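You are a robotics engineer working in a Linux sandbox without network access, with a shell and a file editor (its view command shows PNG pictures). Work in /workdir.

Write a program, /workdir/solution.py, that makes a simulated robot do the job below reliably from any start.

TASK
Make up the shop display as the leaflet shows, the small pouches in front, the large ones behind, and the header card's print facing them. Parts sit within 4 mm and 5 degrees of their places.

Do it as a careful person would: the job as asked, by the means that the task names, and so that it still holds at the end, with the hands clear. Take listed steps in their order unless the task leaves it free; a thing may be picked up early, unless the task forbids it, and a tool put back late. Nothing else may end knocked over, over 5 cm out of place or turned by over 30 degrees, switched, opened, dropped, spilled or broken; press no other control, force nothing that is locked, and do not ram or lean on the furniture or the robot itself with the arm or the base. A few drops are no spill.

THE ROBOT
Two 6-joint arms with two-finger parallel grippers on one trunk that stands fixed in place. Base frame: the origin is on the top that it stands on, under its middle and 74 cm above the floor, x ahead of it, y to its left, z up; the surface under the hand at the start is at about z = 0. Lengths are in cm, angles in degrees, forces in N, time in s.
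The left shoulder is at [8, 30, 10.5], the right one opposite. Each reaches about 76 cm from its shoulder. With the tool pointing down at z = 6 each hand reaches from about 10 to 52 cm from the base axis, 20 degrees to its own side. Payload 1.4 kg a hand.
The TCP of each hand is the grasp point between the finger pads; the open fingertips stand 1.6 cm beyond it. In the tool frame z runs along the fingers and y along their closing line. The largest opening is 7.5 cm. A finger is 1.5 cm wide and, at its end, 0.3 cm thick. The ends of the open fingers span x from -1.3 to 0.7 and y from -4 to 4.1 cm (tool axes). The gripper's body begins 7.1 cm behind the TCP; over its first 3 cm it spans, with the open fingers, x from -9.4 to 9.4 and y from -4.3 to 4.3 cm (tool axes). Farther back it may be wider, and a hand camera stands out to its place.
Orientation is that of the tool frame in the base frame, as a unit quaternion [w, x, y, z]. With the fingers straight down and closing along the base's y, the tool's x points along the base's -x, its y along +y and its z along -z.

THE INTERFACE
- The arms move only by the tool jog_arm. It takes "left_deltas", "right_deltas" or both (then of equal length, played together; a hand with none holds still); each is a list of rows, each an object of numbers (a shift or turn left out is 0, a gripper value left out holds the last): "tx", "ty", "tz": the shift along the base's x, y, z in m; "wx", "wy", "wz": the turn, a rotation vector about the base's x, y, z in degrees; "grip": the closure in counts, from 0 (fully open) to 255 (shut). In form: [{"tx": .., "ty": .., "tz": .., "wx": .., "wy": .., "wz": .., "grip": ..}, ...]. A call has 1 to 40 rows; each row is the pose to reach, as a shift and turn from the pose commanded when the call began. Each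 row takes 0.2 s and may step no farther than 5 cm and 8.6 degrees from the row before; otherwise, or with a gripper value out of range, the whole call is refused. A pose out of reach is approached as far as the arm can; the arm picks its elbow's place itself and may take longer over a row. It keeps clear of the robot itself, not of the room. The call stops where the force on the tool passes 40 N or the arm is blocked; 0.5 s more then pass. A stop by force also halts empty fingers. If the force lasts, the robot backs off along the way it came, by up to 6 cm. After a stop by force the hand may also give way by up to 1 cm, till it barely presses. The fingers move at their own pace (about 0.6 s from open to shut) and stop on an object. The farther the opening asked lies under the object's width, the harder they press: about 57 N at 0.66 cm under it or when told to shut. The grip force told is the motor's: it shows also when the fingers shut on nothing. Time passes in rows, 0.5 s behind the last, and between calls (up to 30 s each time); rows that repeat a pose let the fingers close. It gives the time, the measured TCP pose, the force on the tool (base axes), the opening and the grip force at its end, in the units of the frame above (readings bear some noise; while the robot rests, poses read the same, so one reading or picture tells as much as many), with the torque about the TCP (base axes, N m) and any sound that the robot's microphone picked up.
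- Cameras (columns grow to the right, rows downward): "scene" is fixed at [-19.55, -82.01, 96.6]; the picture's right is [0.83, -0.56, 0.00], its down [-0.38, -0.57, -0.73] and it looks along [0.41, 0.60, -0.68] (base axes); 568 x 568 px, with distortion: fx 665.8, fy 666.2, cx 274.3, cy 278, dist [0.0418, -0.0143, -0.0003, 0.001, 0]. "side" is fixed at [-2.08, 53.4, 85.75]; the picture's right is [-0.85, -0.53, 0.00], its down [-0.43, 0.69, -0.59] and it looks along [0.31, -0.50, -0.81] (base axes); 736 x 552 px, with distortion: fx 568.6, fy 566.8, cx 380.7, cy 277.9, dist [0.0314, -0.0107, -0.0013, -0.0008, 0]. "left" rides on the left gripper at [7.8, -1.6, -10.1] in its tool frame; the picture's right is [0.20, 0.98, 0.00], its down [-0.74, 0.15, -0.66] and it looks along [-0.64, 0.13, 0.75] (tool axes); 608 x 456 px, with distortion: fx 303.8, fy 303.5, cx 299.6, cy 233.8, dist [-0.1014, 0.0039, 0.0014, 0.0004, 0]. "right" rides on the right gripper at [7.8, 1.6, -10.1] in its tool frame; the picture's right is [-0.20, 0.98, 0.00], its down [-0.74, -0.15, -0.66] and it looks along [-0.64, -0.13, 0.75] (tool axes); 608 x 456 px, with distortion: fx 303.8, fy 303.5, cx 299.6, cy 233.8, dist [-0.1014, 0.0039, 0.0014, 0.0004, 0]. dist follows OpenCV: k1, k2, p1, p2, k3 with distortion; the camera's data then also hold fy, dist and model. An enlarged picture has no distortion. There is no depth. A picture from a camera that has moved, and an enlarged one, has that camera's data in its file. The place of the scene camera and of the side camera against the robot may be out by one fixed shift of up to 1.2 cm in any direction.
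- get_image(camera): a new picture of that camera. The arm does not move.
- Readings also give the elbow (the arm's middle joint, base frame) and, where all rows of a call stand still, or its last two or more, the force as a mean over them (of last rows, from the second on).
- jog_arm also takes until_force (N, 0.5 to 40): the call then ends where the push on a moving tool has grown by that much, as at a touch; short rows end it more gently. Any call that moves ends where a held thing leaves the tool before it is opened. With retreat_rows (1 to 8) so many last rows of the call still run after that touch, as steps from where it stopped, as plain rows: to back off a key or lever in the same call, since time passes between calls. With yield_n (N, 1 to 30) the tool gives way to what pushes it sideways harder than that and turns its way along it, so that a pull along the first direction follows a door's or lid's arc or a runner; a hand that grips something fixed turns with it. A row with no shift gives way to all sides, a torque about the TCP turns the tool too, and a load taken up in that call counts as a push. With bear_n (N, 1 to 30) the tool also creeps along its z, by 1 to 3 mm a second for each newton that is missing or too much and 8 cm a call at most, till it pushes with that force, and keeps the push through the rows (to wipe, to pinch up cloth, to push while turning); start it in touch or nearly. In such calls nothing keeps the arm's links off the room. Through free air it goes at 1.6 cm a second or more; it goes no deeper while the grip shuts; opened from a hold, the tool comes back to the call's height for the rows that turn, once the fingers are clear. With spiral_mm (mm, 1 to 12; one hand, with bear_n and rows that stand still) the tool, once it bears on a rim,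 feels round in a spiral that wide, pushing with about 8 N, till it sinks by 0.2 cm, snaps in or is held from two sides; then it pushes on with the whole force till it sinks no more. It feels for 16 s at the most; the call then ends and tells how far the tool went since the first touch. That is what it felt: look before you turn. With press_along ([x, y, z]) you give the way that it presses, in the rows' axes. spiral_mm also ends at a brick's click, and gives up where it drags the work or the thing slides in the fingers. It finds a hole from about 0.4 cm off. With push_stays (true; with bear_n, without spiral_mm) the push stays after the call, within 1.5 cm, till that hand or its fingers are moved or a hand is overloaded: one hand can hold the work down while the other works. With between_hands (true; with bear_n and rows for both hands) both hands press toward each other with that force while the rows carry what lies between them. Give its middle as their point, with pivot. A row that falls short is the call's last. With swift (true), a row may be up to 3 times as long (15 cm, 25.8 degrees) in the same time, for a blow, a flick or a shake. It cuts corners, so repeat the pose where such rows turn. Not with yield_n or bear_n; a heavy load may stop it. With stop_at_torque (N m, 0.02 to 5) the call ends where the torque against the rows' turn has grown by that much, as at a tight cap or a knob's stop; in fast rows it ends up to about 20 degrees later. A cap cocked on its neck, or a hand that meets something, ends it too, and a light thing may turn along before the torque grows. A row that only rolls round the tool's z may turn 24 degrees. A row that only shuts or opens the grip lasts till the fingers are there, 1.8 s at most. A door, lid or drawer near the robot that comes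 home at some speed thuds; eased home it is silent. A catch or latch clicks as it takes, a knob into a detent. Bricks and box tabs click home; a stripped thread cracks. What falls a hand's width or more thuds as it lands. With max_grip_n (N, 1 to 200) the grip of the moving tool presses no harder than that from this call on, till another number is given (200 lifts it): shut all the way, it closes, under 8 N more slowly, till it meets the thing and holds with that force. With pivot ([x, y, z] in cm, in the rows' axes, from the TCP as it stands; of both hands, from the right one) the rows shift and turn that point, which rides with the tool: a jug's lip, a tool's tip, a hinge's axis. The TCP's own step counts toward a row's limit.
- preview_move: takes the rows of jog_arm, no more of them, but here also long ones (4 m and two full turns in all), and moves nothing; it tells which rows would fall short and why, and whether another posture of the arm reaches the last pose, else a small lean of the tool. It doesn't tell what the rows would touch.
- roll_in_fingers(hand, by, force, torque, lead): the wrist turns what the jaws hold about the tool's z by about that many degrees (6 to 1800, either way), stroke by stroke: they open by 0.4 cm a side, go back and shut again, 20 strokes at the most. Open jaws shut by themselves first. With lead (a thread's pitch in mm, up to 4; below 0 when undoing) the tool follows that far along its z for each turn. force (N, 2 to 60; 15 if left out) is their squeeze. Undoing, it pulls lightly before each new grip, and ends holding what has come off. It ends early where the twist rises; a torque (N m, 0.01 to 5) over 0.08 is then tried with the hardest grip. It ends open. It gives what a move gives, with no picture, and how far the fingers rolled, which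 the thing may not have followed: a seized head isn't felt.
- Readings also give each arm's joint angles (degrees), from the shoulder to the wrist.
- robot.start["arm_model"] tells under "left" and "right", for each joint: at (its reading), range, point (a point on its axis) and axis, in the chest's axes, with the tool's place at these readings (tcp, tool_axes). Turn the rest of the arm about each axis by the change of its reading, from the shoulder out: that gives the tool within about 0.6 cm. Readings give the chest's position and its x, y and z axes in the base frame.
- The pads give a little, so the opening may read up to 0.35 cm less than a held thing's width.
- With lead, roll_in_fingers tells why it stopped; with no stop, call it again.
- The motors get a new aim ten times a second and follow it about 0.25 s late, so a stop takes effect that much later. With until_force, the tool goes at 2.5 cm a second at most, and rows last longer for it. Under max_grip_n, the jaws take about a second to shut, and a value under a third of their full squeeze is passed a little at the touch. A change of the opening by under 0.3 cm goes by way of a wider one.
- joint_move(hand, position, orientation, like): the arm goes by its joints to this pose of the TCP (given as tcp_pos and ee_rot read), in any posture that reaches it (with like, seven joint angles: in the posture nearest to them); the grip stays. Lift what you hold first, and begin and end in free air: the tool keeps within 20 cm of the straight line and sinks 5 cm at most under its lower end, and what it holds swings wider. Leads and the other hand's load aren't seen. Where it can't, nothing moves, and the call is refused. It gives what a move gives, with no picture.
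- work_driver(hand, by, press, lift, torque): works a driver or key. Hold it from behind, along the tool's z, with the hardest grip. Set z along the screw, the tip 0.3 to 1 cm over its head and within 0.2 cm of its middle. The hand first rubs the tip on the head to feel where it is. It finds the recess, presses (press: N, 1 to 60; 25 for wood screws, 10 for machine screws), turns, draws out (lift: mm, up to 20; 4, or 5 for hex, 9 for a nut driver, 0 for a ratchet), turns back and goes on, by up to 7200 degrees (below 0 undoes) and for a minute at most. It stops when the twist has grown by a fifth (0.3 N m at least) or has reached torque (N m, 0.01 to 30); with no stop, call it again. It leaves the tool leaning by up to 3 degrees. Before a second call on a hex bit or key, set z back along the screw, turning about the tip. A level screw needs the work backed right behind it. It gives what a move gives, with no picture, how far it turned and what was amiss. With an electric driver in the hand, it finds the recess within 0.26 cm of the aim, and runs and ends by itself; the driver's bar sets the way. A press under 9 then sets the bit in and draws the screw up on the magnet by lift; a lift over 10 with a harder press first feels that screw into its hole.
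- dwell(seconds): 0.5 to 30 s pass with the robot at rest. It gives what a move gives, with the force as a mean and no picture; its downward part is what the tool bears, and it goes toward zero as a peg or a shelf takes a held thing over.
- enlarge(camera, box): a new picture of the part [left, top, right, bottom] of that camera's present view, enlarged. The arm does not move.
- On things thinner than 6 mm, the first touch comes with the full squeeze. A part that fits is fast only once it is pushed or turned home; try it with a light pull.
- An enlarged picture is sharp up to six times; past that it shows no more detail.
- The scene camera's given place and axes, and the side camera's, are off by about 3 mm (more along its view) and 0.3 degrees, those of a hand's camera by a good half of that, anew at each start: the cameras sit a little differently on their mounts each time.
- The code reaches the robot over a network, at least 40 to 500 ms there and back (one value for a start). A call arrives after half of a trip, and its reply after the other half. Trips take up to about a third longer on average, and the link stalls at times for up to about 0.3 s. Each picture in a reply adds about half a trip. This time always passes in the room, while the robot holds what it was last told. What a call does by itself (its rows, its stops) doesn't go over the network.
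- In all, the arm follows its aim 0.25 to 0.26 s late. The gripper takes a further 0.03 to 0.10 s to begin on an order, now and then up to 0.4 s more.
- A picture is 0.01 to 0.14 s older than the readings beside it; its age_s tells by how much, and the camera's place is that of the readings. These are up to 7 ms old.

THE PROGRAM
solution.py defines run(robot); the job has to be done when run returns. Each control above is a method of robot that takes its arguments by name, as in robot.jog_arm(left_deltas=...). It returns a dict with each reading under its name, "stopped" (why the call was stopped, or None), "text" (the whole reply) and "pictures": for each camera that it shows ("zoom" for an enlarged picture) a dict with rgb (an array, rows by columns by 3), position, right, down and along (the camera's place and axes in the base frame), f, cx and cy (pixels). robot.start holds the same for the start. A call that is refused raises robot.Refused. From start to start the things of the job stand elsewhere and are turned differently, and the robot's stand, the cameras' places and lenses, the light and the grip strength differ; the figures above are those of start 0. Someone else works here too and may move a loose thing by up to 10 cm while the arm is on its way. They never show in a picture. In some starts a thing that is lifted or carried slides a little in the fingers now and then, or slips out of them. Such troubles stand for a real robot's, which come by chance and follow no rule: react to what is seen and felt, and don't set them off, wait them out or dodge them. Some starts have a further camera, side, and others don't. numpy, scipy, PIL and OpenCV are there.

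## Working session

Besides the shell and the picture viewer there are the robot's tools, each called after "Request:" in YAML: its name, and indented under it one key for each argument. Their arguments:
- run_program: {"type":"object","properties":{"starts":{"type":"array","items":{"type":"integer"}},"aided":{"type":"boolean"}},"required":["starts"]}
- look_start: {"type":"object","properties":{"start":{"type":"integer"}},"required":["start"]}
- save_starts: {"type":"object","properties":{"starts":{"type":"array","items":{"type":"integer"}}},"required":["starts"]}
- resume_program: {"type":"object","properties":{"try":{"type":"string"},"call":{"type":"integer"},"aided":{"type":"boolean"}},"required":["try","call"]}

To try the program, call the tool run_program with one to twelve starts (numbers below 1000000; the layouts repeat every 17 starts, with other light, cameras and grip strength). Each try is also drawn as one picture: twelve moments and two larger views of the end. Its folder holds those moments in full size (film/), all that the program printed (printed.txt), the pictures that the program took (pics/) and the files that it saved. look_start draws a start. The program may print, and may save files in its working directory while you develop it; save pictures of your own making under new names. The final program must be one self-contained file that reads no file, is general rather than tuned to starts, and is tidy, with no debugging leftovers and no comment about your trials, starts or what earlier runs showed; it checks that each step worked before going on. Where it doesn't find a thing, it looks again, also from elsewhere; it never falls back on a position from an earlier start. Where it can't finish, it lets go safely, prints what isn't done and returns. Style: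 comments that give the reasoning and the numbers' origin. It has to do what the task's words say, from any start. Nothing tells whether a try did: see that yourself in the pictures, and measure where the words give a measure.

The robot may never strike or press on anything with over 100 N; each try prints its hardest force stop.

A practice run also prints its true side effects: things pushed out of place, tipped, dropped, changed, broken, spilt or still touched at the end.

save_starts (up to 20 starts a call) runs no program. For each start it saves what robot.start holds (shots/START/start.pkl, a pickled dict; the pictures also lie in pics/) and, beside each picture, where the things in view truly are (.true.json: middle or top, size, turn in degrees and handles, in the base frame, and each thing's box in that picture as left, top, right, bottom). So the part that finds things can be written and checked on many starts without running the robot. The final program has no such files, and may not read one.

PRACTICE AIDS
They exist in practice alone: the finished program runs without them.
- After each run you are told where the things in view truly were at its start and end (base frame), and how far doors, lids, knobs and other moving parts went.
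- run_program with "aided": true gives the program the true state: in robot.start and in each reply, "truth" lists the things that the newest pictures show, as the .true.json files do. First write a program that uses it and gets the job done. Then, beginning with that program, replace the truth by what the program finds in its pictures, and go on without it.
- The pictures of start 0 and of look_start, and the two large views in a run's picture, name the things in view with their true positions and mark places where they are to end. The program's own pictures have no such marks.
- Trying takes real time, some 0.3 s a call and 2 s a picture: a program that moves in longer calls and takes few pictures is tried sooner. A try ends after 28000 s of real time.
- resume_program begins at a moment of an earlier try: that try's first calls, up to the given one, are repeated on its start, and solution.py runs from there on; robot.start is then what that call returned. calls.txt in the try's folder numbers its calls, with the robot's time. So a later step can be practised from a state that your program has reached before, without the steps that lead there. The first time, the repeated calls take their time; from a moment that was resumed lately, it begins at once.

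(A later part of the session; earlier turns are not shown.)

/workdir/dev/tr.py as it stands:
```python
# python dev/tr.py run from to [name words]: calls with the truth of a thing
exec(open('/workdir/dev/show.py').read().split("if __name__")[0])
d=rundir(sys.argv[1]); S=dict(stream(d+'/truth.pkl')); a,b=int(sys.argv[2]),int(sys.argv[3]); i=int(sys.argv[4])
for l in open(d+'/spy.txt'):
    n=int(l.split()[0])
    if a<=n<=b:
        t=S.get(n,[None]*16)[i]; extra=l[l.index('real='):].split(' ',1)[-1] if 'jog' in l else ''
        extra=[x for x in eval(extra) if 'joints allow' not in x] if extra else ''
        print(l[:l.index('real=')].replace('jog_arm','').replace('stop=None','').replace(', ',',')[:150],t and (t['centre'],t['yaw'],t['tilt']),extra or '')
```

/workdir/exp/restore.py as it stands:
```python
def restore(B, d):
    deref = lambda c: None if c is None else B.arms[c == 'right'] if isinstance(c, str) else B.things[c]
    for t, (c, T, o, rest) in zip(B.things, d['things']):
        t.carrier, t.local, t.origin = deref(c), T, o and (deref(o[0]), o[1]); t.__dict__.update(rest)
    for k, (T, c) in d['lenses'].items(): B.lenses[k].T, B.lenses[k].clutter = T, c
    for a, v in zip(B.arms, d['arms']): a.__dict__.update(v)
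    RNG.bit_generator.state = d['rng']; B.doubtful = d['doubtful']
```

```bash
cd /workdir && ls && wc -l src/*.py && cat exp/opt.txt
```

```text
build.py
dev
exp
pics
runs
shots
solution.py
src
start0
w
   192 src/a_base.py
   216 src/b_models.py
   243 src/c_vision.py
   249 src/d_find.py
   145 src/e_plan.py
   195 src/f_arm.py
   256 src/g_bench.py
   195 src/h_survey.py
   206 src/i_choose.py
   361 src/j_handle.py
   119 src/k_job.py
  2377 total
{136: {'scene': 1}, 137: {'scene': 1}, 145: {'scene': 1},
 138: {'drop': [('small red pouch', 'bring', 0.5), ('large blue pouch', 'bring', 1.0)]},
 139: {'drop': [('medium orange pouch', 'bring', 0.75), ('large green pouch', 'lift', 1.0)]},
 140: {'drop': [('small blue pouch', 'bring', 1.0), ('large red pouch', 'bring', 0.3)]},
 141: {'drop': [('long divider 1', 'lift', 1.0)]},
 142: {'drop': [('short divider 2', 'bring', 0.6)]}}
```

```bash
cd /workdir && cat exp/dbg.py && cat exp/hooks.py && cat build.py && cat w/L.sh
```

```text
# ---- practice tail: logging, checkpoints
import json, os, pickle, sys, time, traceback, zlib, glob
np.set_printoptions(precision=2, suppress=True, linewidth=200)
OPT = eval(open('/workdir/exp/opt.txt').read())
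LOG = open('log.txt', 'w', buffering=1)
class Spy:
    def __init__(s, robot):
        s.r, s.n, s.t, s.start, s.Refused, s.truth, s.pics = robot, 0, 0, robot.start, robot.Refused, {}, 0
        s.t0 = time.time(); s.tag(robot.start)
    def tag(s, r):
        os.makedirs('my', exist_ok=True)
        for k, p in r.get('pictures', {}).items():
            p['file'] = os.path.abspath(f'my/{s.n:04d}_{k}.png'); cv2.imwrite(p['file'], p['rgb'][..., ::-1], [cv2.IMWRITE_PNG_COMPRESSION, 1])
            json.dump({a: np.asarray(b).tolist() for a, b in p.items() if a != 'rgb'}, open(p['file'][:-4] + '.json', 'w'))
        tr = r.get('truth')
        if tr:
            TRUTH.write(pickle.dumps((s.n, tr))); TRUTH.flush()
            if len(tr) == len(s.truth) and BENCH:
                tcps = [a.pose[:3, 3] for a in BENCH[0].arms if len(BENCH[0].group(a))]
                for a, b in zip(s.truth, tr):
                    d = norm(np.subtract(a['centre'], b['centre']))
                    if (d > 0.35 or abs(a['tilt'] - b['tilt']) > 4) and not (tcps and a['name'].split()[:2] == [t for t in BENCH[0].things if isinstance(t.carrier, Arm)][0].name.split()[:2]):
                        log('** TRUTH', b['name'], a['centre'], '->', b['centre'], 'yaw', a['yaw'], b['yaw'], 'tilt', a['tilt'], b['tilt'])
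            s.truth = tr
    def __getattr__(s, name):
        def f(**k):
            t = time.time()
            try: r = getattr(s.r, name)(**k)
            except s.Refused as e:
                log('REFUSED', name, e); raise
            s.n += 1; s.tag(r); s.t = r.get('t', s.t); s.pics += name in ('get_image', 'enlarge')
            h = 'left' if 'left_deltas' in k or k.get('hand') == 'left' else 'right'
            if name in ('jog_arm', 'joint_move'):
                rows = k.get(h + '_deltas', [])
                txt = [l for l in r['text'].split('\n') if not l.startswith(('left_', 'right_', 'chest', 't:'))]
                CALLS.write(f"{s.n} t={s.t:.1f} {name} {h} rows={len(rows)} {rows[-1].get('grip', '') if rows else ''} tcp={r[h + '_tcp_pos']} F={r[h + '_wrist_force']} M={r[h + '_moment']} op={r[h + '_opening']} gf={r[h + '_gripper_force']} stop={r['stopped']} real={time.time() - t:.1f} {txt}\n")
                if r['stopped']: log('STOPPED', r['stopped'])
            else: CALLS.write(f"{s.n} {name} {k} real={time.time() - t:.1f}\n")
            return r
        return f
CALLS = open('spy.txt', 'w', buffering=1); TRUTH = open('truth.pkl', 'wb'); FITS = open('fits.pkl', 'wb'); NF = [0]
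def log(*a): print(f'[{SPY.n} t={SPY.t:.0f} r={time.time() - SPY.t0:.0f}]', *a, file=LOG)
def sid(s):
    for n in ('TRAY', 'RACK', 'LEAFLET', 'LONG', 'SHORT', 'HEADER'):
        if globals()[n] is s: return n
    return (float(s.high[2]), int(s.materials[0]))
_vi = View.__init__
def _view(s, picture, T=None): _vi(s, picture, T); s.file = picture.get('file')
View.__init__ = _view
_fi = Fit.__init__
def _fit(s, views, targets, others, centre, covariance, search=True):
    t = time.time(); _fi(s, views, targets, others, centre, covariance, search)
    f = sys._getframe(1); who = []
    while f and len(who) < 3:
        if f.f_code.co_name[0] not in '<_': who.append(f.f_code.co_name)
        f = f.f_back
    FITS.write(pickle.dumps(dict(n=SPY.n, who=who, views=[(v.file, v.T, zlib.compress(v.covered.tobytes())) for v in views], targets=[(sid(a), T) for a, T in targets],
        others=[(sid(a), T) for a, T in others], centre=centre, cov=covariance, M=s.M, share=s.share, count=s.count, search=search))); FITS.flush()
    x = getattr(s, 'x', np.zeros(6)); sd = np.sqrt(np.diag(s.covariance)); k = np.repeat((1, 1 / DEG), 3)
    if 'best_fitting' not in who: log(f'   fit#{NF[0]}', '<'.join(who), sid(targets[0][0]), f'views={len(views)} share={s.share:.2f} worst={s.worst:.2f} n={s.count} x={x * k} sd={sd * k} {time.time() - t:.1f}s')
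    NF[0] += 1
Fit.__init__ = _fit
def brief(a):
    if isinstance(a, Thing): return a.name
    if isinstance(a, Arm): return a.hand
    if isinstance(a, Plan): return f'Plan({a.cost:.1f} {a.arm.hand} grip={a.grip[:3, 3]} {np.arctan2(a.grip[0, 2], -a.grip[2, 2]) / DEG:.0f} {"+" if a.grip[1, 1] > 0 else "-"} {a.before / DEG} {None if a.after is None else a.after / DEG} {None if a.place is None else a.place[:2, 3]})'
    if isinstance(a, (int, float, str, bool, np.floating, np.bool_)): return f'{a:.2f}' if isinstance(a, float) else str(a)
    return ''
def traced(cls, name):
    f = getattr(cls, name)
    def g(s, *a, **k):
        log('>', name, *[brief(x) for x in a])
        try: return f(s, *a, **k)
        except Exception as e:
            if not hasattr(e, 'told'): e.told = 1; log('!!', name, repr(e), '' if isinstance(e, Trouble) else traceback.format_exc())
            raise
    setattr(cls, name, g)
def snapshot(B):
    ref = lambda c: None if c is None else c.hand if isinstance(c, Arm) else B.things.index(c)
    return dict(n=SPY.n, start=START, things=[(ref(t.carrier), t.local, t.origin and (ref(t.origin[0]), t.origin[1]), {k: v for k, v in t.__dict__.items() if k not in ('carrier', 'local', 'solid', 'goal', 'name', 'origin')}) for t in B.things],
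                lenses={k: (v.T, v.clutter) for k, v in B.lenses.items()}, doubtful=B.doubtful,
                arms=[{k: v for k, v in a.__dict__.items() if k not in ('robot', 'lens')} | dict(reply={k: v for k, v in a.reply.items() if k != 'pictures'}) for a in B.arms], rng=RNG.bit_generator.state)
BENCH = []; _bi = Bench.__init__
def _bench(s, robot): _bi(s, robot); BENCH.append(s)
Bench.__init__ = _bench
def checkpoint(B):
    os.makedirs('ck', exist_ok=True); pickle.dump(snapshot(B), open(f'ck/{SPY.n}.pkl', 'wb')); log('CHECKPOINT', SPY.n)
exec(open('/workdir/exp/restore.py').read())
exec(open('/workdir/exp/hooks.py').read())
_run = run
def run(robot):
    global SPY, START
    SPY = Spy(robot); START = os.path.abspath('start.pkl')
    if OPT.get('resume'):
        d = pickle.load(open(OPT['resume'], 'rb')); START = d['start']; SPY.start = pickle.load(open(START, 'rb')); SPY.n = d['n']
        Worker.get_ready = lambda s: restore(s, d)
    else: pickle.dump(dict(robot.start), open(START, 'wb'))
    try: _run(SPY)
    except BaseException as e:
        log(traceback.format_exc()); print('EXC', repr(e)[:300]); checkpoint(BENCH[0])
    checkpoint(BENCH[0]); log('OFFSETS', [f'{offset(t):.2f}' for t in BENCH[0].order])
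    log('END'); print(f'calls {SPY.n} pics {SPY.pics} t={SPY.t:.0f} real={time.time() - SPY.t0:.0f}')
for _n in 'look_over_rack tip_back locate_fallen give_way get_ready survey overview locate_leaflet locate_tray locate_rack locate_pouches complete calibrate make_room fetch pass_on bring stand insert let_go check get_clear let_go_safely glance plan move'.split():
    if hasattr(Worker, _n): traced(Worker, _n)
_move = Worker.move
def move(s, thing, *a):
    checkpoint(s); log('=== MOVE', thing.name)
    if OPT.get('stop') == thing.name: raise SystemExit
    r = _move(s, thing, *a)
    if thing.placed: log('   OFFSET', thing.name, f'{offset(thing):.2f}', thing.local[:3, 3] - thing.goal[:3, 3])
    return r
Worker.move = move
_news = Worker.news
def news(s, views):
    r = _news(s, views); log('   news', r); return r
Worker.news = news
_settle = Arm.settle
def settle(s, points, *a):
    n = SPY.n; _settle(s, points, *a)
    log('   settle', SPY.n - n, (apply(s.pose, points) - apply(forward(s.base, s.aim), points)).ravel(), 'F', s.reply[s.hand + '_wrist_force'])
Arm.settle = settle
_measure = Worker.measure
def measure(s, thing, views):
    before = thing.local.copy(); r = _measure(s, thing, views); d = difference(before, thing.local); d[:3] = apply(thing.local @ inv(before), (0, 0, 0))
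    log('   MEASURED', thing.name, r, d * np.repeat((1, 1 / DEG), 3)); return r
Worker.measure = measure
# per-start practice options: OPT[start] = {'scene': 1, 'drop': (thing name, stage, share of the way)}
PER = OPT.get(int(os.getcwd().rsplit('start', 1)[-1]) if '_start' in os.getcwd() else -1, {})
_tag = Spy.tag
def tag(s, r):
    _tag(s, r)
    if PER.get('scene') and 'side' in r.get('pictures', {}): r['pictures'].pop('side')
Spy.tag = tag
_follow = Arm.follow
def follow(s, corners, pace=3.6):
    drop = PER.get('drop')
    if drop and BENCH and [t for t in BENCH[0].group(s) if t.name == drop[0][0]]:
        f, names = sys._getframe(1), []
        while f: names.append(f.f_code.co_name); f = f.f_back
        if drop[0][1] in names:
            _, _, share = drop.pop(0); c = np.array(corners)
            u = share * (len(c) - 1); i = min(int(u), len(c) - 2)
            _follow(s, [*c[:i + 1], c[i] + (u - i) * (c[i + 1] - c[i])], pace)
            log('PRACTICE DROP at', s.pose[:3, 3]); s.grip(min(s.opening + 1.5, 7.5)); s.grip(0); s.resume()
            raise Surprise('practice drop')
    return _follow(s, corners, pace)
Arm.follow = follow
import sys,glob
parts=[open(f).read().strip('\n') for f in sorted(glob.glob('/workdir/src/*.py'))]+[open(f).read() for f in sys.argv[2:]]
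open(sys.argv[1],'w').write('\n\n\n'.join(parts)+'\n')
L () 
{ 
    awk -v a=$2 -v b=$3 '{n=substr($1,2)+0} n>=a&&n<=b' runs/$1/log.txt | sed -E 's/ t=[0-9]+ r=[0-9]+//; s/ +/ /g; s/<[a-z_]*<g//; s/ sd=.*//' | cut -c1-190
}
T () 
{ 
    python dev/tr.py $@ | sed -E 's/ t=[0-9.]+ +/ /; s/ op=.* gf=[0-9.]+ +/ /' | grep -v -E 'get_image|enlarge' | cut -c1-150
}
```

```bash
cd /workdir && cat src/a_base.py src/b_models.py
```

```text
"""Make up the shop display: dividers, pouches and header card, in the leaflet's order.

Lengths are in cm, angles in radians (DEG converts), poses are 4 x 4 matrices in the base frame.
"""
import itertools
from collections import namedtuple
from contextlib import suppress
from functools import cache

import cv2
import numpy as np
from scipy.spatial import ConvexHull
from scipy.spatial.transform import Rotation

DEG = np.pi / 180
UP = np.array([0.0, 0.0, 1.0])
RNG = np.random.default_rng(0)


class Trouble(Exception):
    """A step didn't go as planned."""


class Surprise(Trouble):
    """Something isn't where it was thought to be, so the table has to be looked over again."""


class NoWay(Trouble):
    """No clear way was found for an arm; it hasn't moved."""


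class GiveUp(Exception):
    """Trying again hasn't helped."""


# A picture that shows nothing useful can upset the arithmetic too; that is met like other troubles.
FAULTS = (Trouble, ValueError, LookupError, cv2.error)


# ---------------------------------------------------------------------------------- poses

def rot(vector):
    return cv2.Rodrigues(np.asarray(vector, float))[0]


def rotvec(R):
    return Rotation.from_matrix(R[:3, :3]).as_rotvec()


def pose(R=None, p=(0, 0, 0)):
    T = np.eye(4)
    if R is not None:
        T[:3, :3] = R
    T[:3, 3] = p
    return T


def shift(x=0.0, y=0.0, z=0.0):
    return pose(p=(x, y, z))


def turn(axis, angle):
    """Turn about coordinate axis 0, 1 or 2; an array of angles gives a stack of poses."""
    c, s = np.cos(angle), np.sin(angle)
    T = np.zeros(np.shape(angle) + (4, 4))
    i, j = (axis + 1) % 3, (axis + 2) % 3
    T[..., axis, axis] = T[..., 3, 3] = 1
    T[..., i, i] = T[..., j, j] = c
    T[..., i, j], T[..., j, i] = -s, s
    return T


def shifts(points):
    """A stack of pure shifts."""
    T = np.tile(np.eye(4), np.shape(points)[:-1] + (1, 1))
    T[..., :3, 3] = points
    return T


def planar(x, y, yaw=0.0):
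    return shift(x, y) @ turn(2, yaw)


def heading(T):
    return np.arctan2(T[1, 0], T[0, 0])


def flatten(T):
    return planar(T[0, 3], T[1, 3], heading(T))


def upright(T):
    """The pose with its lean about its own x axis taken out."""
    return T @ turn(0, -np.arcsin(T[2, 1]))


def slant(T):
    """Angle between the frame's z axis and the vertical."""
    return np.arccos(np.clip(T[..., 2, 2], -1, 1))


def inv(T):
    return pose(T[:3, :3].T, -T[:3, :3].T @ T[:3, 3])


def apply(T, points):
    return np.asarray(points, float) @ T[:3, :3].T + T[:3, 3]


def twist(x, centre):
    """Shift by x[:3] and turn by the rotation vector x[3:] about centre."""
    R = rot(x[3:])
    return pose(R, centre + x[:3] - R @ centre)


def difference(A, B):
    """Shift and rotation vector that take pose A to pose B."""
    return np.r_[B[:3, 3] - A[:3, 3], rotvec(B[:3, :3] @ A[:3, :3].T)]


def between(A, B, step=1.0, angle=4 * DEG):
    """Poses on the straight way from A (left out) to B."""
    d = difference(A, B)
    n = int(max(norm(d[:3]) / step, norm(d[3:]) / angle)) + 1
    return [twist(d * i / n, A[:3, 3]) @ A for i in range(1, n + 1)]


def norm(v):
    return np.linalg.norm(v, axis=-1)


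def unit(v):
    return v / (norm(v)[..., None] + 1e-12)


def spread(cm, degrees, frame=None):
    """Covariance of a twist from its standard deviations along and about the frame's axes."""
    root = np.diag(np.r_[np.broadcast_to(cm, 3), np.broadcast_to(degrees, 3) * DEG] + 1e-6)
    if frame is not None:
        root = np.kron(np.eye(2), frame[:3, :3]) @ root
    return root @ root.T


# ----------------------------------------------------------------------------- kinematics
# Link lengths and ranges are those of robot.start["arm_model"]. The six angles here are base,
# shoulder, elbow, wrist pitch, wrist yaw and roll, with the same signs for both arms.

ARM_BASE = {"left": shift(6.0, 30.0, 10.5), "right": shift(6.0, -30.0, 10.5)}
LIMITS = np.array([[-148, 148], [-88, 118], [-88, 85], [-88, 88], [-88, 88], [-118, 118]]) * DEG
JOINT_AXIS = (2, 1, 1, 1, 2, 0)
SHOULDER, UPPER_ARM, FOREARM, WRIST = 2.0, 26.4, (24.5, 6.0), 7.4
JOINT_STEP = [shift(), shift(SHOULDER), shift(z=UPPER_ARM), shift(FOREARM[0], 0, FOREARM[1]),
              shift(WRIST), shift()]
TOOL_OFFSET = np.array([4.4, 0.0, 16.63])
TOOL_TURN = turn(1, np.pi / 2)


def links(base, q):
    """Frames of the six links and the tool, for one set of angles or a stack of them."""
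    T, frames = base, []
    for i in range(6):
        T = T @ JOINT_STEP[i] @ turn(JOINT_AXIS[i], q[..., i])
        frames.append(T)
    return np.stack(frames + [T @ TOOL_TURN @ shift(*TOOL_OFFSET)], -3)


def forward(base, q):
    return links(base, q)[..., 6, :, :]


def inverse(base, T):
    """Angles (elbow up) that give the tool pose T, or a stack of them; NaN if out of reach."""
    wrist = inv(base) @ T @ shift(*-TOOL_OFFSET) @ TOOL_TURN.T
    x, y, z = np.moveaxis(wrist[..., :3, 3], -1, 0)
    swing = np.arctan2(y, x)
    M = turn(2, -swing) @ wrist
    pitch, yaw = np.arctan2(-M[..., 2, 0], M[..., 0, 0]), np.arcsin(np.clip(M[..., 1, 0], -1, 1))
    N = turn(2, -yaw) @ turn(1, -pitch) @ M
    r, h = np.hypot(x, y) - SHOULDER - WRIST * np.cos(pitch), z + WRIST * np.sin(pitch)
    d, fore = np.hypot(r, h), np.hypot(*FOREARM)
    d = np.where((d > 3) & (d < UPPER_ARM + fore - 0.01), d, np.nan)
    shoulder = np.arctan2(r, h) - np.arccos((UPPER_ARM ** 2 + d * d - fore ** 2) / (2 * UPPER_ARM * d))
    slope = (np.arctan2(UPPER_ARM * np.cos(shoulder) - h, r - UPPER_ARM * np.sin(shoulder))
             + np.arctan2(FOREARM[1], FOREARM[0]))
    return np.stack([swing, shoulder, slope - shoulder, (pitch - slope + np.pi) % (2 * np.pi) - np.pi, yaw,
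                     np.arctan2(N[..., 2, 1], N[..., 1, 1])], -1)


def pointing(yaw, tilt=0.0, lean=0.0):
    """Tool with the fingers down and its camera looking toward the heading yaw. tilt swings the
    fingertips toward that heading, lean along their closing line."""
    return turn(2, yaw) @ turn(1, -tilt) @ turn(0, lean) @ turn(1, np.pi)
# ------------------------------------------------------------------- models of the things

TABLE, WOOD, WHITE, NAVY, BLUE, ORANGE, RED, GREEN, UNKNOWN, PAPER, ROOM, INK = range(12)
# How each surface differs from the grey table: log brightness, warmth, greenness (see tones).
LOOK = np.array([[0, 0, 0], [0, 0.27, 0.01], [0.3, 0.05, 0], [-0.7, -0.4, -0.05], [-0.4, -0.5, -0.14],
                 [-0.1, 0.52, -0.1], [-0.45, 0.55, -0.29], [-0.2, 0.14, 0.33], [0, 0, 0], [0.4, 0.03, 0]])


def prism(outline, axis, low, high, material=WOOD):
    """A convex outline (in the other two axes, in their order) drawn out along an axis, as
    eight bounding planes, a material and its edges."""
    n, flat = len(outline), [a for a in range(3) if a != axis]
    corners = np.zeros((2, n, 3))
    corners[:, :, flat] = outline
    corners[0, :, axis], corners[1, :, axis] = sorted((low, high))
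    following = np.roll(corners, -1, 1)
    planes = np.tile([0.0, 0.0, 0.0, 1e3], (8, 1))
    normals = unit(np.cross(following[0] - corners[0], np.eye(3)[axis]))
    normals *= np.sign(((corners[0] - corners[0].mean(0)) * normals).sum(1))[:, None]
    planes[:n] = np.c_[normals, (normals * corners[0]).sum(1)]
    planes[n, [axis, 3]], planes[n + 1, [axis, 3]] = (-1, -min(low, high)), (1, max(low, high))
    edges = np.concatenate([np.stack([corners, following], 2).reshape(-1, 2, 3), corners.swapaxes(0, 1)])
    return planes, material, edges


def block(x, y, z, material=WOOD):
    return prism([(x[0], y[0]), (x[1], y[0]), (x[1], y[1]), (x[0], y[1])], 2, *z, material)


class Solid:
    """A thing made of prisms. If its front is given, that is the material of its -y faces."""

    def __init__(self, parts, front=None):
        self.planes = np.array([part[0] for part in parts], np.float32)
        self.materials = np.array([part[1] for part in parts])
        self.edges = np.concatenate([part[2] for part in parts])
        self.low, self.high = self.edges.min((0, 1)), self.edges.max((0, 1))
        self.front = front

    def lines(self, eye):
        return self.edges

    def skin(self, step):
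        """Rows of point, normal times area and material, spread over its bounding box."""
        rows = []
        for axis, side in itertools.product(range(3), (-1, 1)):
            count = np.maximum(np.rint((self.high - self.low) / step), 1)
            count[axis] = 1
            size = (self.high - self.low) / count
            material = self.front if self.front is not None and (axis, side) == (1, -1) else self.materials[0]
            if np.delete(size, axis).min() > 2 * CARD:
                for index in np.ndindex(*count.astype(int)):
                    point = self.low + (np.add(index, 0.5) + side * np.eye(3)[axis] / 2) * size
                    rows.append([*point, *(side * np.eye(3)[axis] * size.prod() / size[axis]), material])
        return np.array(rows)

    def cast(self, eye, rays):
        """Distance (inf for a miss), material and normal where the rays first meet it."""
        normals = self.planes[..., :3].swapaxes(0, 1)
        slope = (normals.reshape(-1, 3) @ rays.T.astype(np.float32)).reshape(8, -1, len(rays))
        slope[np.abs(slope) < 1e-7] = 1e-7
        t = (self.planes[..., 3].T - normals @ eye.astype(np.float32))[..., None] / slope
        enter, leave = np.where(slope < 0, t, -1e9), np.where(slope > 0, t, 1e9).min(0)
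        first = enter.max(0)
        first = np.where((first < leave) & (first > 0), first, np.inf)
        part, ray = first.argmin(0), np.arange(len(rays))
        normal, material = normals[enter[:, part, ray].argmax(0), part], self.materials[part]
        if self.front is not None:
            material = np.where(normal[:, 1] < -0.9, self.front, material)
        return first[part, ray], material, normal


class Round:
    """A thing of stacked cones round z; the profile lists (z, radius, material from there up)."""

    def __init__(self, profile):
        self.z, self.r, self.materials = (np.array(column) for column in zip(*profile))
        self.slope = np.diff(self.r) / np.diff(self.z)
        self.low = np.array([-self.r.max(), -self.r.max(), self.z[0]])
        self.high = np.array([self.r.max(), self.r.max(), self.z[-1]])

    def lines(self, eye):
        """Its rings, and the two outlines of each cone as seen from the eye."""
        def at(i, angle):
            return np.stack(np.broadcast_arrays(self.r[i] * np.cos(angle), self.r[i] * np.sin(angle), self.z[i]), -1)

        rings = at(np.arange(len(self.z))[:, None], np.linspace(0, 2 * np.pi, 37))
        cone = np.arange(len(self.slope))
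        cosine = (self.r[:-1] + self.slope * (eye[2] - self.z[:-1])) / np.hypot(eye[0], eye[1])
        cone = cone[np.abs(cosine) < 1]
        angles = np.arctan2(eye[1], eye[0]) + np.arccos(cosine[cone]) * np.array([[-1], [1]])
        return np.concatenate([np.stack([rings[:, :-1], rings[:, 1:]], 2).reshape(-1, 2, 3),
                               np.stack([at(cone, angles), at(cone + 1, angles)], 2).reshape(-1, 2, 3)])

    def skin(self, step):
        rows = []
        for z0, z1, r0, r1, material in zip(self.z, self.z[1:], self.r, self.r[1:], self.materials):
            rings = max(round(np.hypot(z1 - z0, r1 - r0) / step), 1)
            for u in (np.arange(rings) + 0.5) / rings:
                z, r = z0 + u * (z1 - z0), r0 + u * (r1 - r0)
                count = max(round(2 * np.pi * r / step), 2)
                for angle in (np.arange(count) + len(rows) * 0.618) * 2 * np.pi / count:
                    out = np.array([np.cos(angle), np.sin(angle), 0])
                    normal = ((z1 - z0) * out + (r0 - r1) * UP) * 2 * np.pi * r / count / rings
                    rows.append([*(r * out + z * UP), *normal, material])
        return np.array(rows)

    def cast(self, eye, rays):
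        k, r = self.slope[:, None], (self.r[:-1] + self.slope * (eye[2] - self.z[:-1]))[:, None]
        a = (rays[:, :2] ** 2).sum(1) - (k * rays[:, 2]) ** 2
        b = rays[:, :2] @ eye[:2] - r * k * rays[:, 2]
        with np.errstate(invalid="ignore", divide="ignore"):
            t = (-b - np.sqrt(b * b - a * (eye[:2] @ eye[:2] - r * r))) / a
            z = eye[2] + t * rays[:, 2]
            t = np.where((z >= self.z[:-1, None]) & (z <= self.z[1:, None]) & (t > 0), t, np.inf)
        # Shading is too uneven on cloth to be foretold, so no normal is given.
        return t.min(0), self.materials[t.argmin(0)], np.zeros_like(rays)


# Sizes below were measured in close-up pictures.
# Tray frame: origin under its middle, x along it, +y toward the header's slot.
TRAY_X, TRAY_Y, TRAY_HEIGHT, WALL, FLOOR = 13.4, 10.45, 4.4, 0.6, 0.6
GUIDE_Y, CROSS_X, SLOT_Y = (-3.517, 2.817), (-6.4, 0.0, 6.4), 9.65
ROW_Y, COLUMN_X = (-6.7, -0.35, 6.0), (-9.6, -3.2, 3.2, 9.6)
CARD, DIVIDER_HEIGHT = 0.3, 3.8
# Rack frame: origin under its middle, x along the cards, +y toward the header card.
RACK_FLOOR, RACK_DEPTH, RACK_PITCH = 0.8, 1.5, 3.6
POUCH_RADIUS, POUCH_HEIGHTS = 2.2, (7.1, 8.9, 10.7)
COLOURS = {BLUE: "blue", ORANGE: "orange", RED: "red", GREEN: "green"}
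LEAFLET_HALF, LEAFLET_LENGTH, LEAFLET_LEAN, LEAFLET_FOOT = 21.0, 30.3, 30 * DEG, 20.5


def make_tray():
    def lip(back, face, bottom):
        """Cross-section of a rib or wall with a lead-in chamfer on its face."""
        return [(back, bottom), (face, bottom), (face, TRAY_HEIGHT - 0.45),
                (face - np.sign(face - back) * 0.23, TRAY_HEIGHT), (back, TRAY_HEIGHT)]

    x, y, z = TRAY_X - WALL, TRAY_Y - WALL, (0, TRAY_HEIGHT)
    parts = [block((-x, x), (-TRAY_Y, -y), z), block((-x, x), (-y, y), (0, FLOOR)),
             prism(lip(TRAY_Y, y, 0), 0, -x, x), prism(lip(SLOT_Y - 0.5, SLOT_Y - 0.2, FLOOR), 0, -x, x)]
    for end in (-1, 1):
        parts.append(block((end * x, end * TRAY_X), (-TRAY_Y, TRAY_Y), z))
        parts += [prism(lip(guide + side * 0.6, guide + side * 0.2, FLOOR), 0, end * x, end * (x - 0.6))
                  for guide in GUIDE_Y for side in (-1, 1)]
    parts.append(block((-x, x), (-TRAY_Y - 0.004, -TRAY_Y), (0.6, 3.9), WHITE))
    parts += [block((column - 2.9, column + 2.9), (-TRAY_Y - 0.008, -TRAY_Y), (1.05, 3.45), colour)
              for column, colour in zip(COLUMN_X, COLOURS)]
    return Solid(parts)


def make_divider(half, slots, slots_up, material):
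    """Card frame: origin in the middle of the lower edge, x along it, z up."""
    top, root, mouth = DIVIDER_HEIGHT, DIVIDER_HEIGHT - 1.95, DIVIDER_HEIGHT - 0.44
    outlines, ends = [[(-half, 0), (half, 0), (half, root), (-half, root)]], [-half, *slots, half]
    for a, b in zip(ends, ends[1:]):
        left = [(a, top), (a, root)] if a == -half else [(a + 0.4, top), (a + 0.19, mouth), (a + 0.19, root)]
        right = [(b, root), (b, top)] if b == half else [(b - 0.19, root), (b - 0.19, mouth), (b - 0.4, top)]
        outlines.append(left + right)
    return Solid([prism([(x, z if slots_up else top - z) for x, z in outline], 1, -CARD / 2, CARD / 2, material)
                  for outline in outlines])


def make_rack():
    parts = [block((-7.4, 7.4), (-10.2, 10.2), (0, RACK_FLOOR))]
    for y, end, side in itertools.product((np.arange(6) - 2.5) * RACK_PITCH, (-1, 1), (-1, 1)):
        parts.append(block((end * 4.7, end * 6.8), (y + side * 0.2, y + side * 0.8), (RACK_FLOOR, RACK_FLOOR + RACK_DEPTH)))
    return Solid(parts)


def make_pouch(height, colour):
    """Pouch frame: origin in the middle of its foot, z up. The white band and the gathered top
    are alike in all sizes."""
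    top = [(4.14, 2.19, WHITE), (1.86, POUCH_RADIUS, colour), (1.35, 2.1, colour), (1.0, 1.84, colour),
           (0.55, 0.85, colour), (0.01, 0.9, colour), (0, 0, colour)]
    return Round([(0, 0, colour), (0.01, 1.86, colour), (0.3, 2.17, colour)]
                 + [(height - below, radius, material) for below, radius, material in top])


def make_leaflet():
    """Leaflet frame: origin under the middle of its lower edge, x away from the reader."""
    x, z = LEAFLET_LENGTH * np.sin(LEAFLET_LEAN), LEAFLET_LENGTH * np.cos(LEAFLET_LEAN)
    return Solid([prism([(-0.3, 0.1), (0.1, 0), (x + 0.1, z), (x - 0.3, z + 0.1)], 1, -LEAFLET_HALF, LEAFLET_HALF, PAPER)])


TRAY, RACK, LEAFLET = make_tray(), make_rack(), make_leaflet()
LONG = make_divider(12.7, CROSS_X, True, WOOD)
SHORT = make_divider(9.4, (-3.167, 3.167), False, WHITE)
HEADER = Solid([block((-12.6, 12.6), (-CARD / 2, CARD / 2), (0, 16.5))], front=NAVY)
# The cards as they stand in the rack; the tall header leans back by 3 degrees.
RACKED = [(card, shift(0, (i - 2.5) * RACK_PITCH, RACK_FLOOR) @ turn(0, -3 * DEG * (card is HEADER)))
          for i, card in enumerate([SHORT] * 3 + [LONG] * 2 + [HEADER])]


# The mast between the arms, as rods (end, end, radius).
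MAST = [((0, 0, 0), (0, 0, 6), 5.5), ((1, 0, 9), (-15, 0, 54), 2.4), ((-15.5, 0, 55), (-17.5, 0, 62), 3.3)]


def cast(things, eye, rays):
    """Distance, material and normal of what each ray meets first among (solid, pose) pairs."""
    distance, material = np.full(len(rays), np.inf), np.full(len(rays), TABLE)
    normal = np.zeros_like(rays)
    for solid, T in things:
        origin, local = apply(inv(T), eye), rays @ T[:3, :3] + 1e-9
        t = (np.stack([solid.low - 0.01, solid.high + 0.01]) - origin)[:, None] / local
        near = np.flatnonzero(t.min(0).max(1) < np.minimum(t.max(0).min(1), distance))
        if len(near):
            t, m, n = solid.cast(origin, local[near])
            nearer = t < distance[near]
            hit = near[nearer]
            distance[hit], material[hit], normal[hit] = t[nearer], m[nearer], n[nearer] @ T[:3, :3].T
    return distance, material, normal


def moved(M, things):
    return [(solid, M @ T) for solid, T in things]
```

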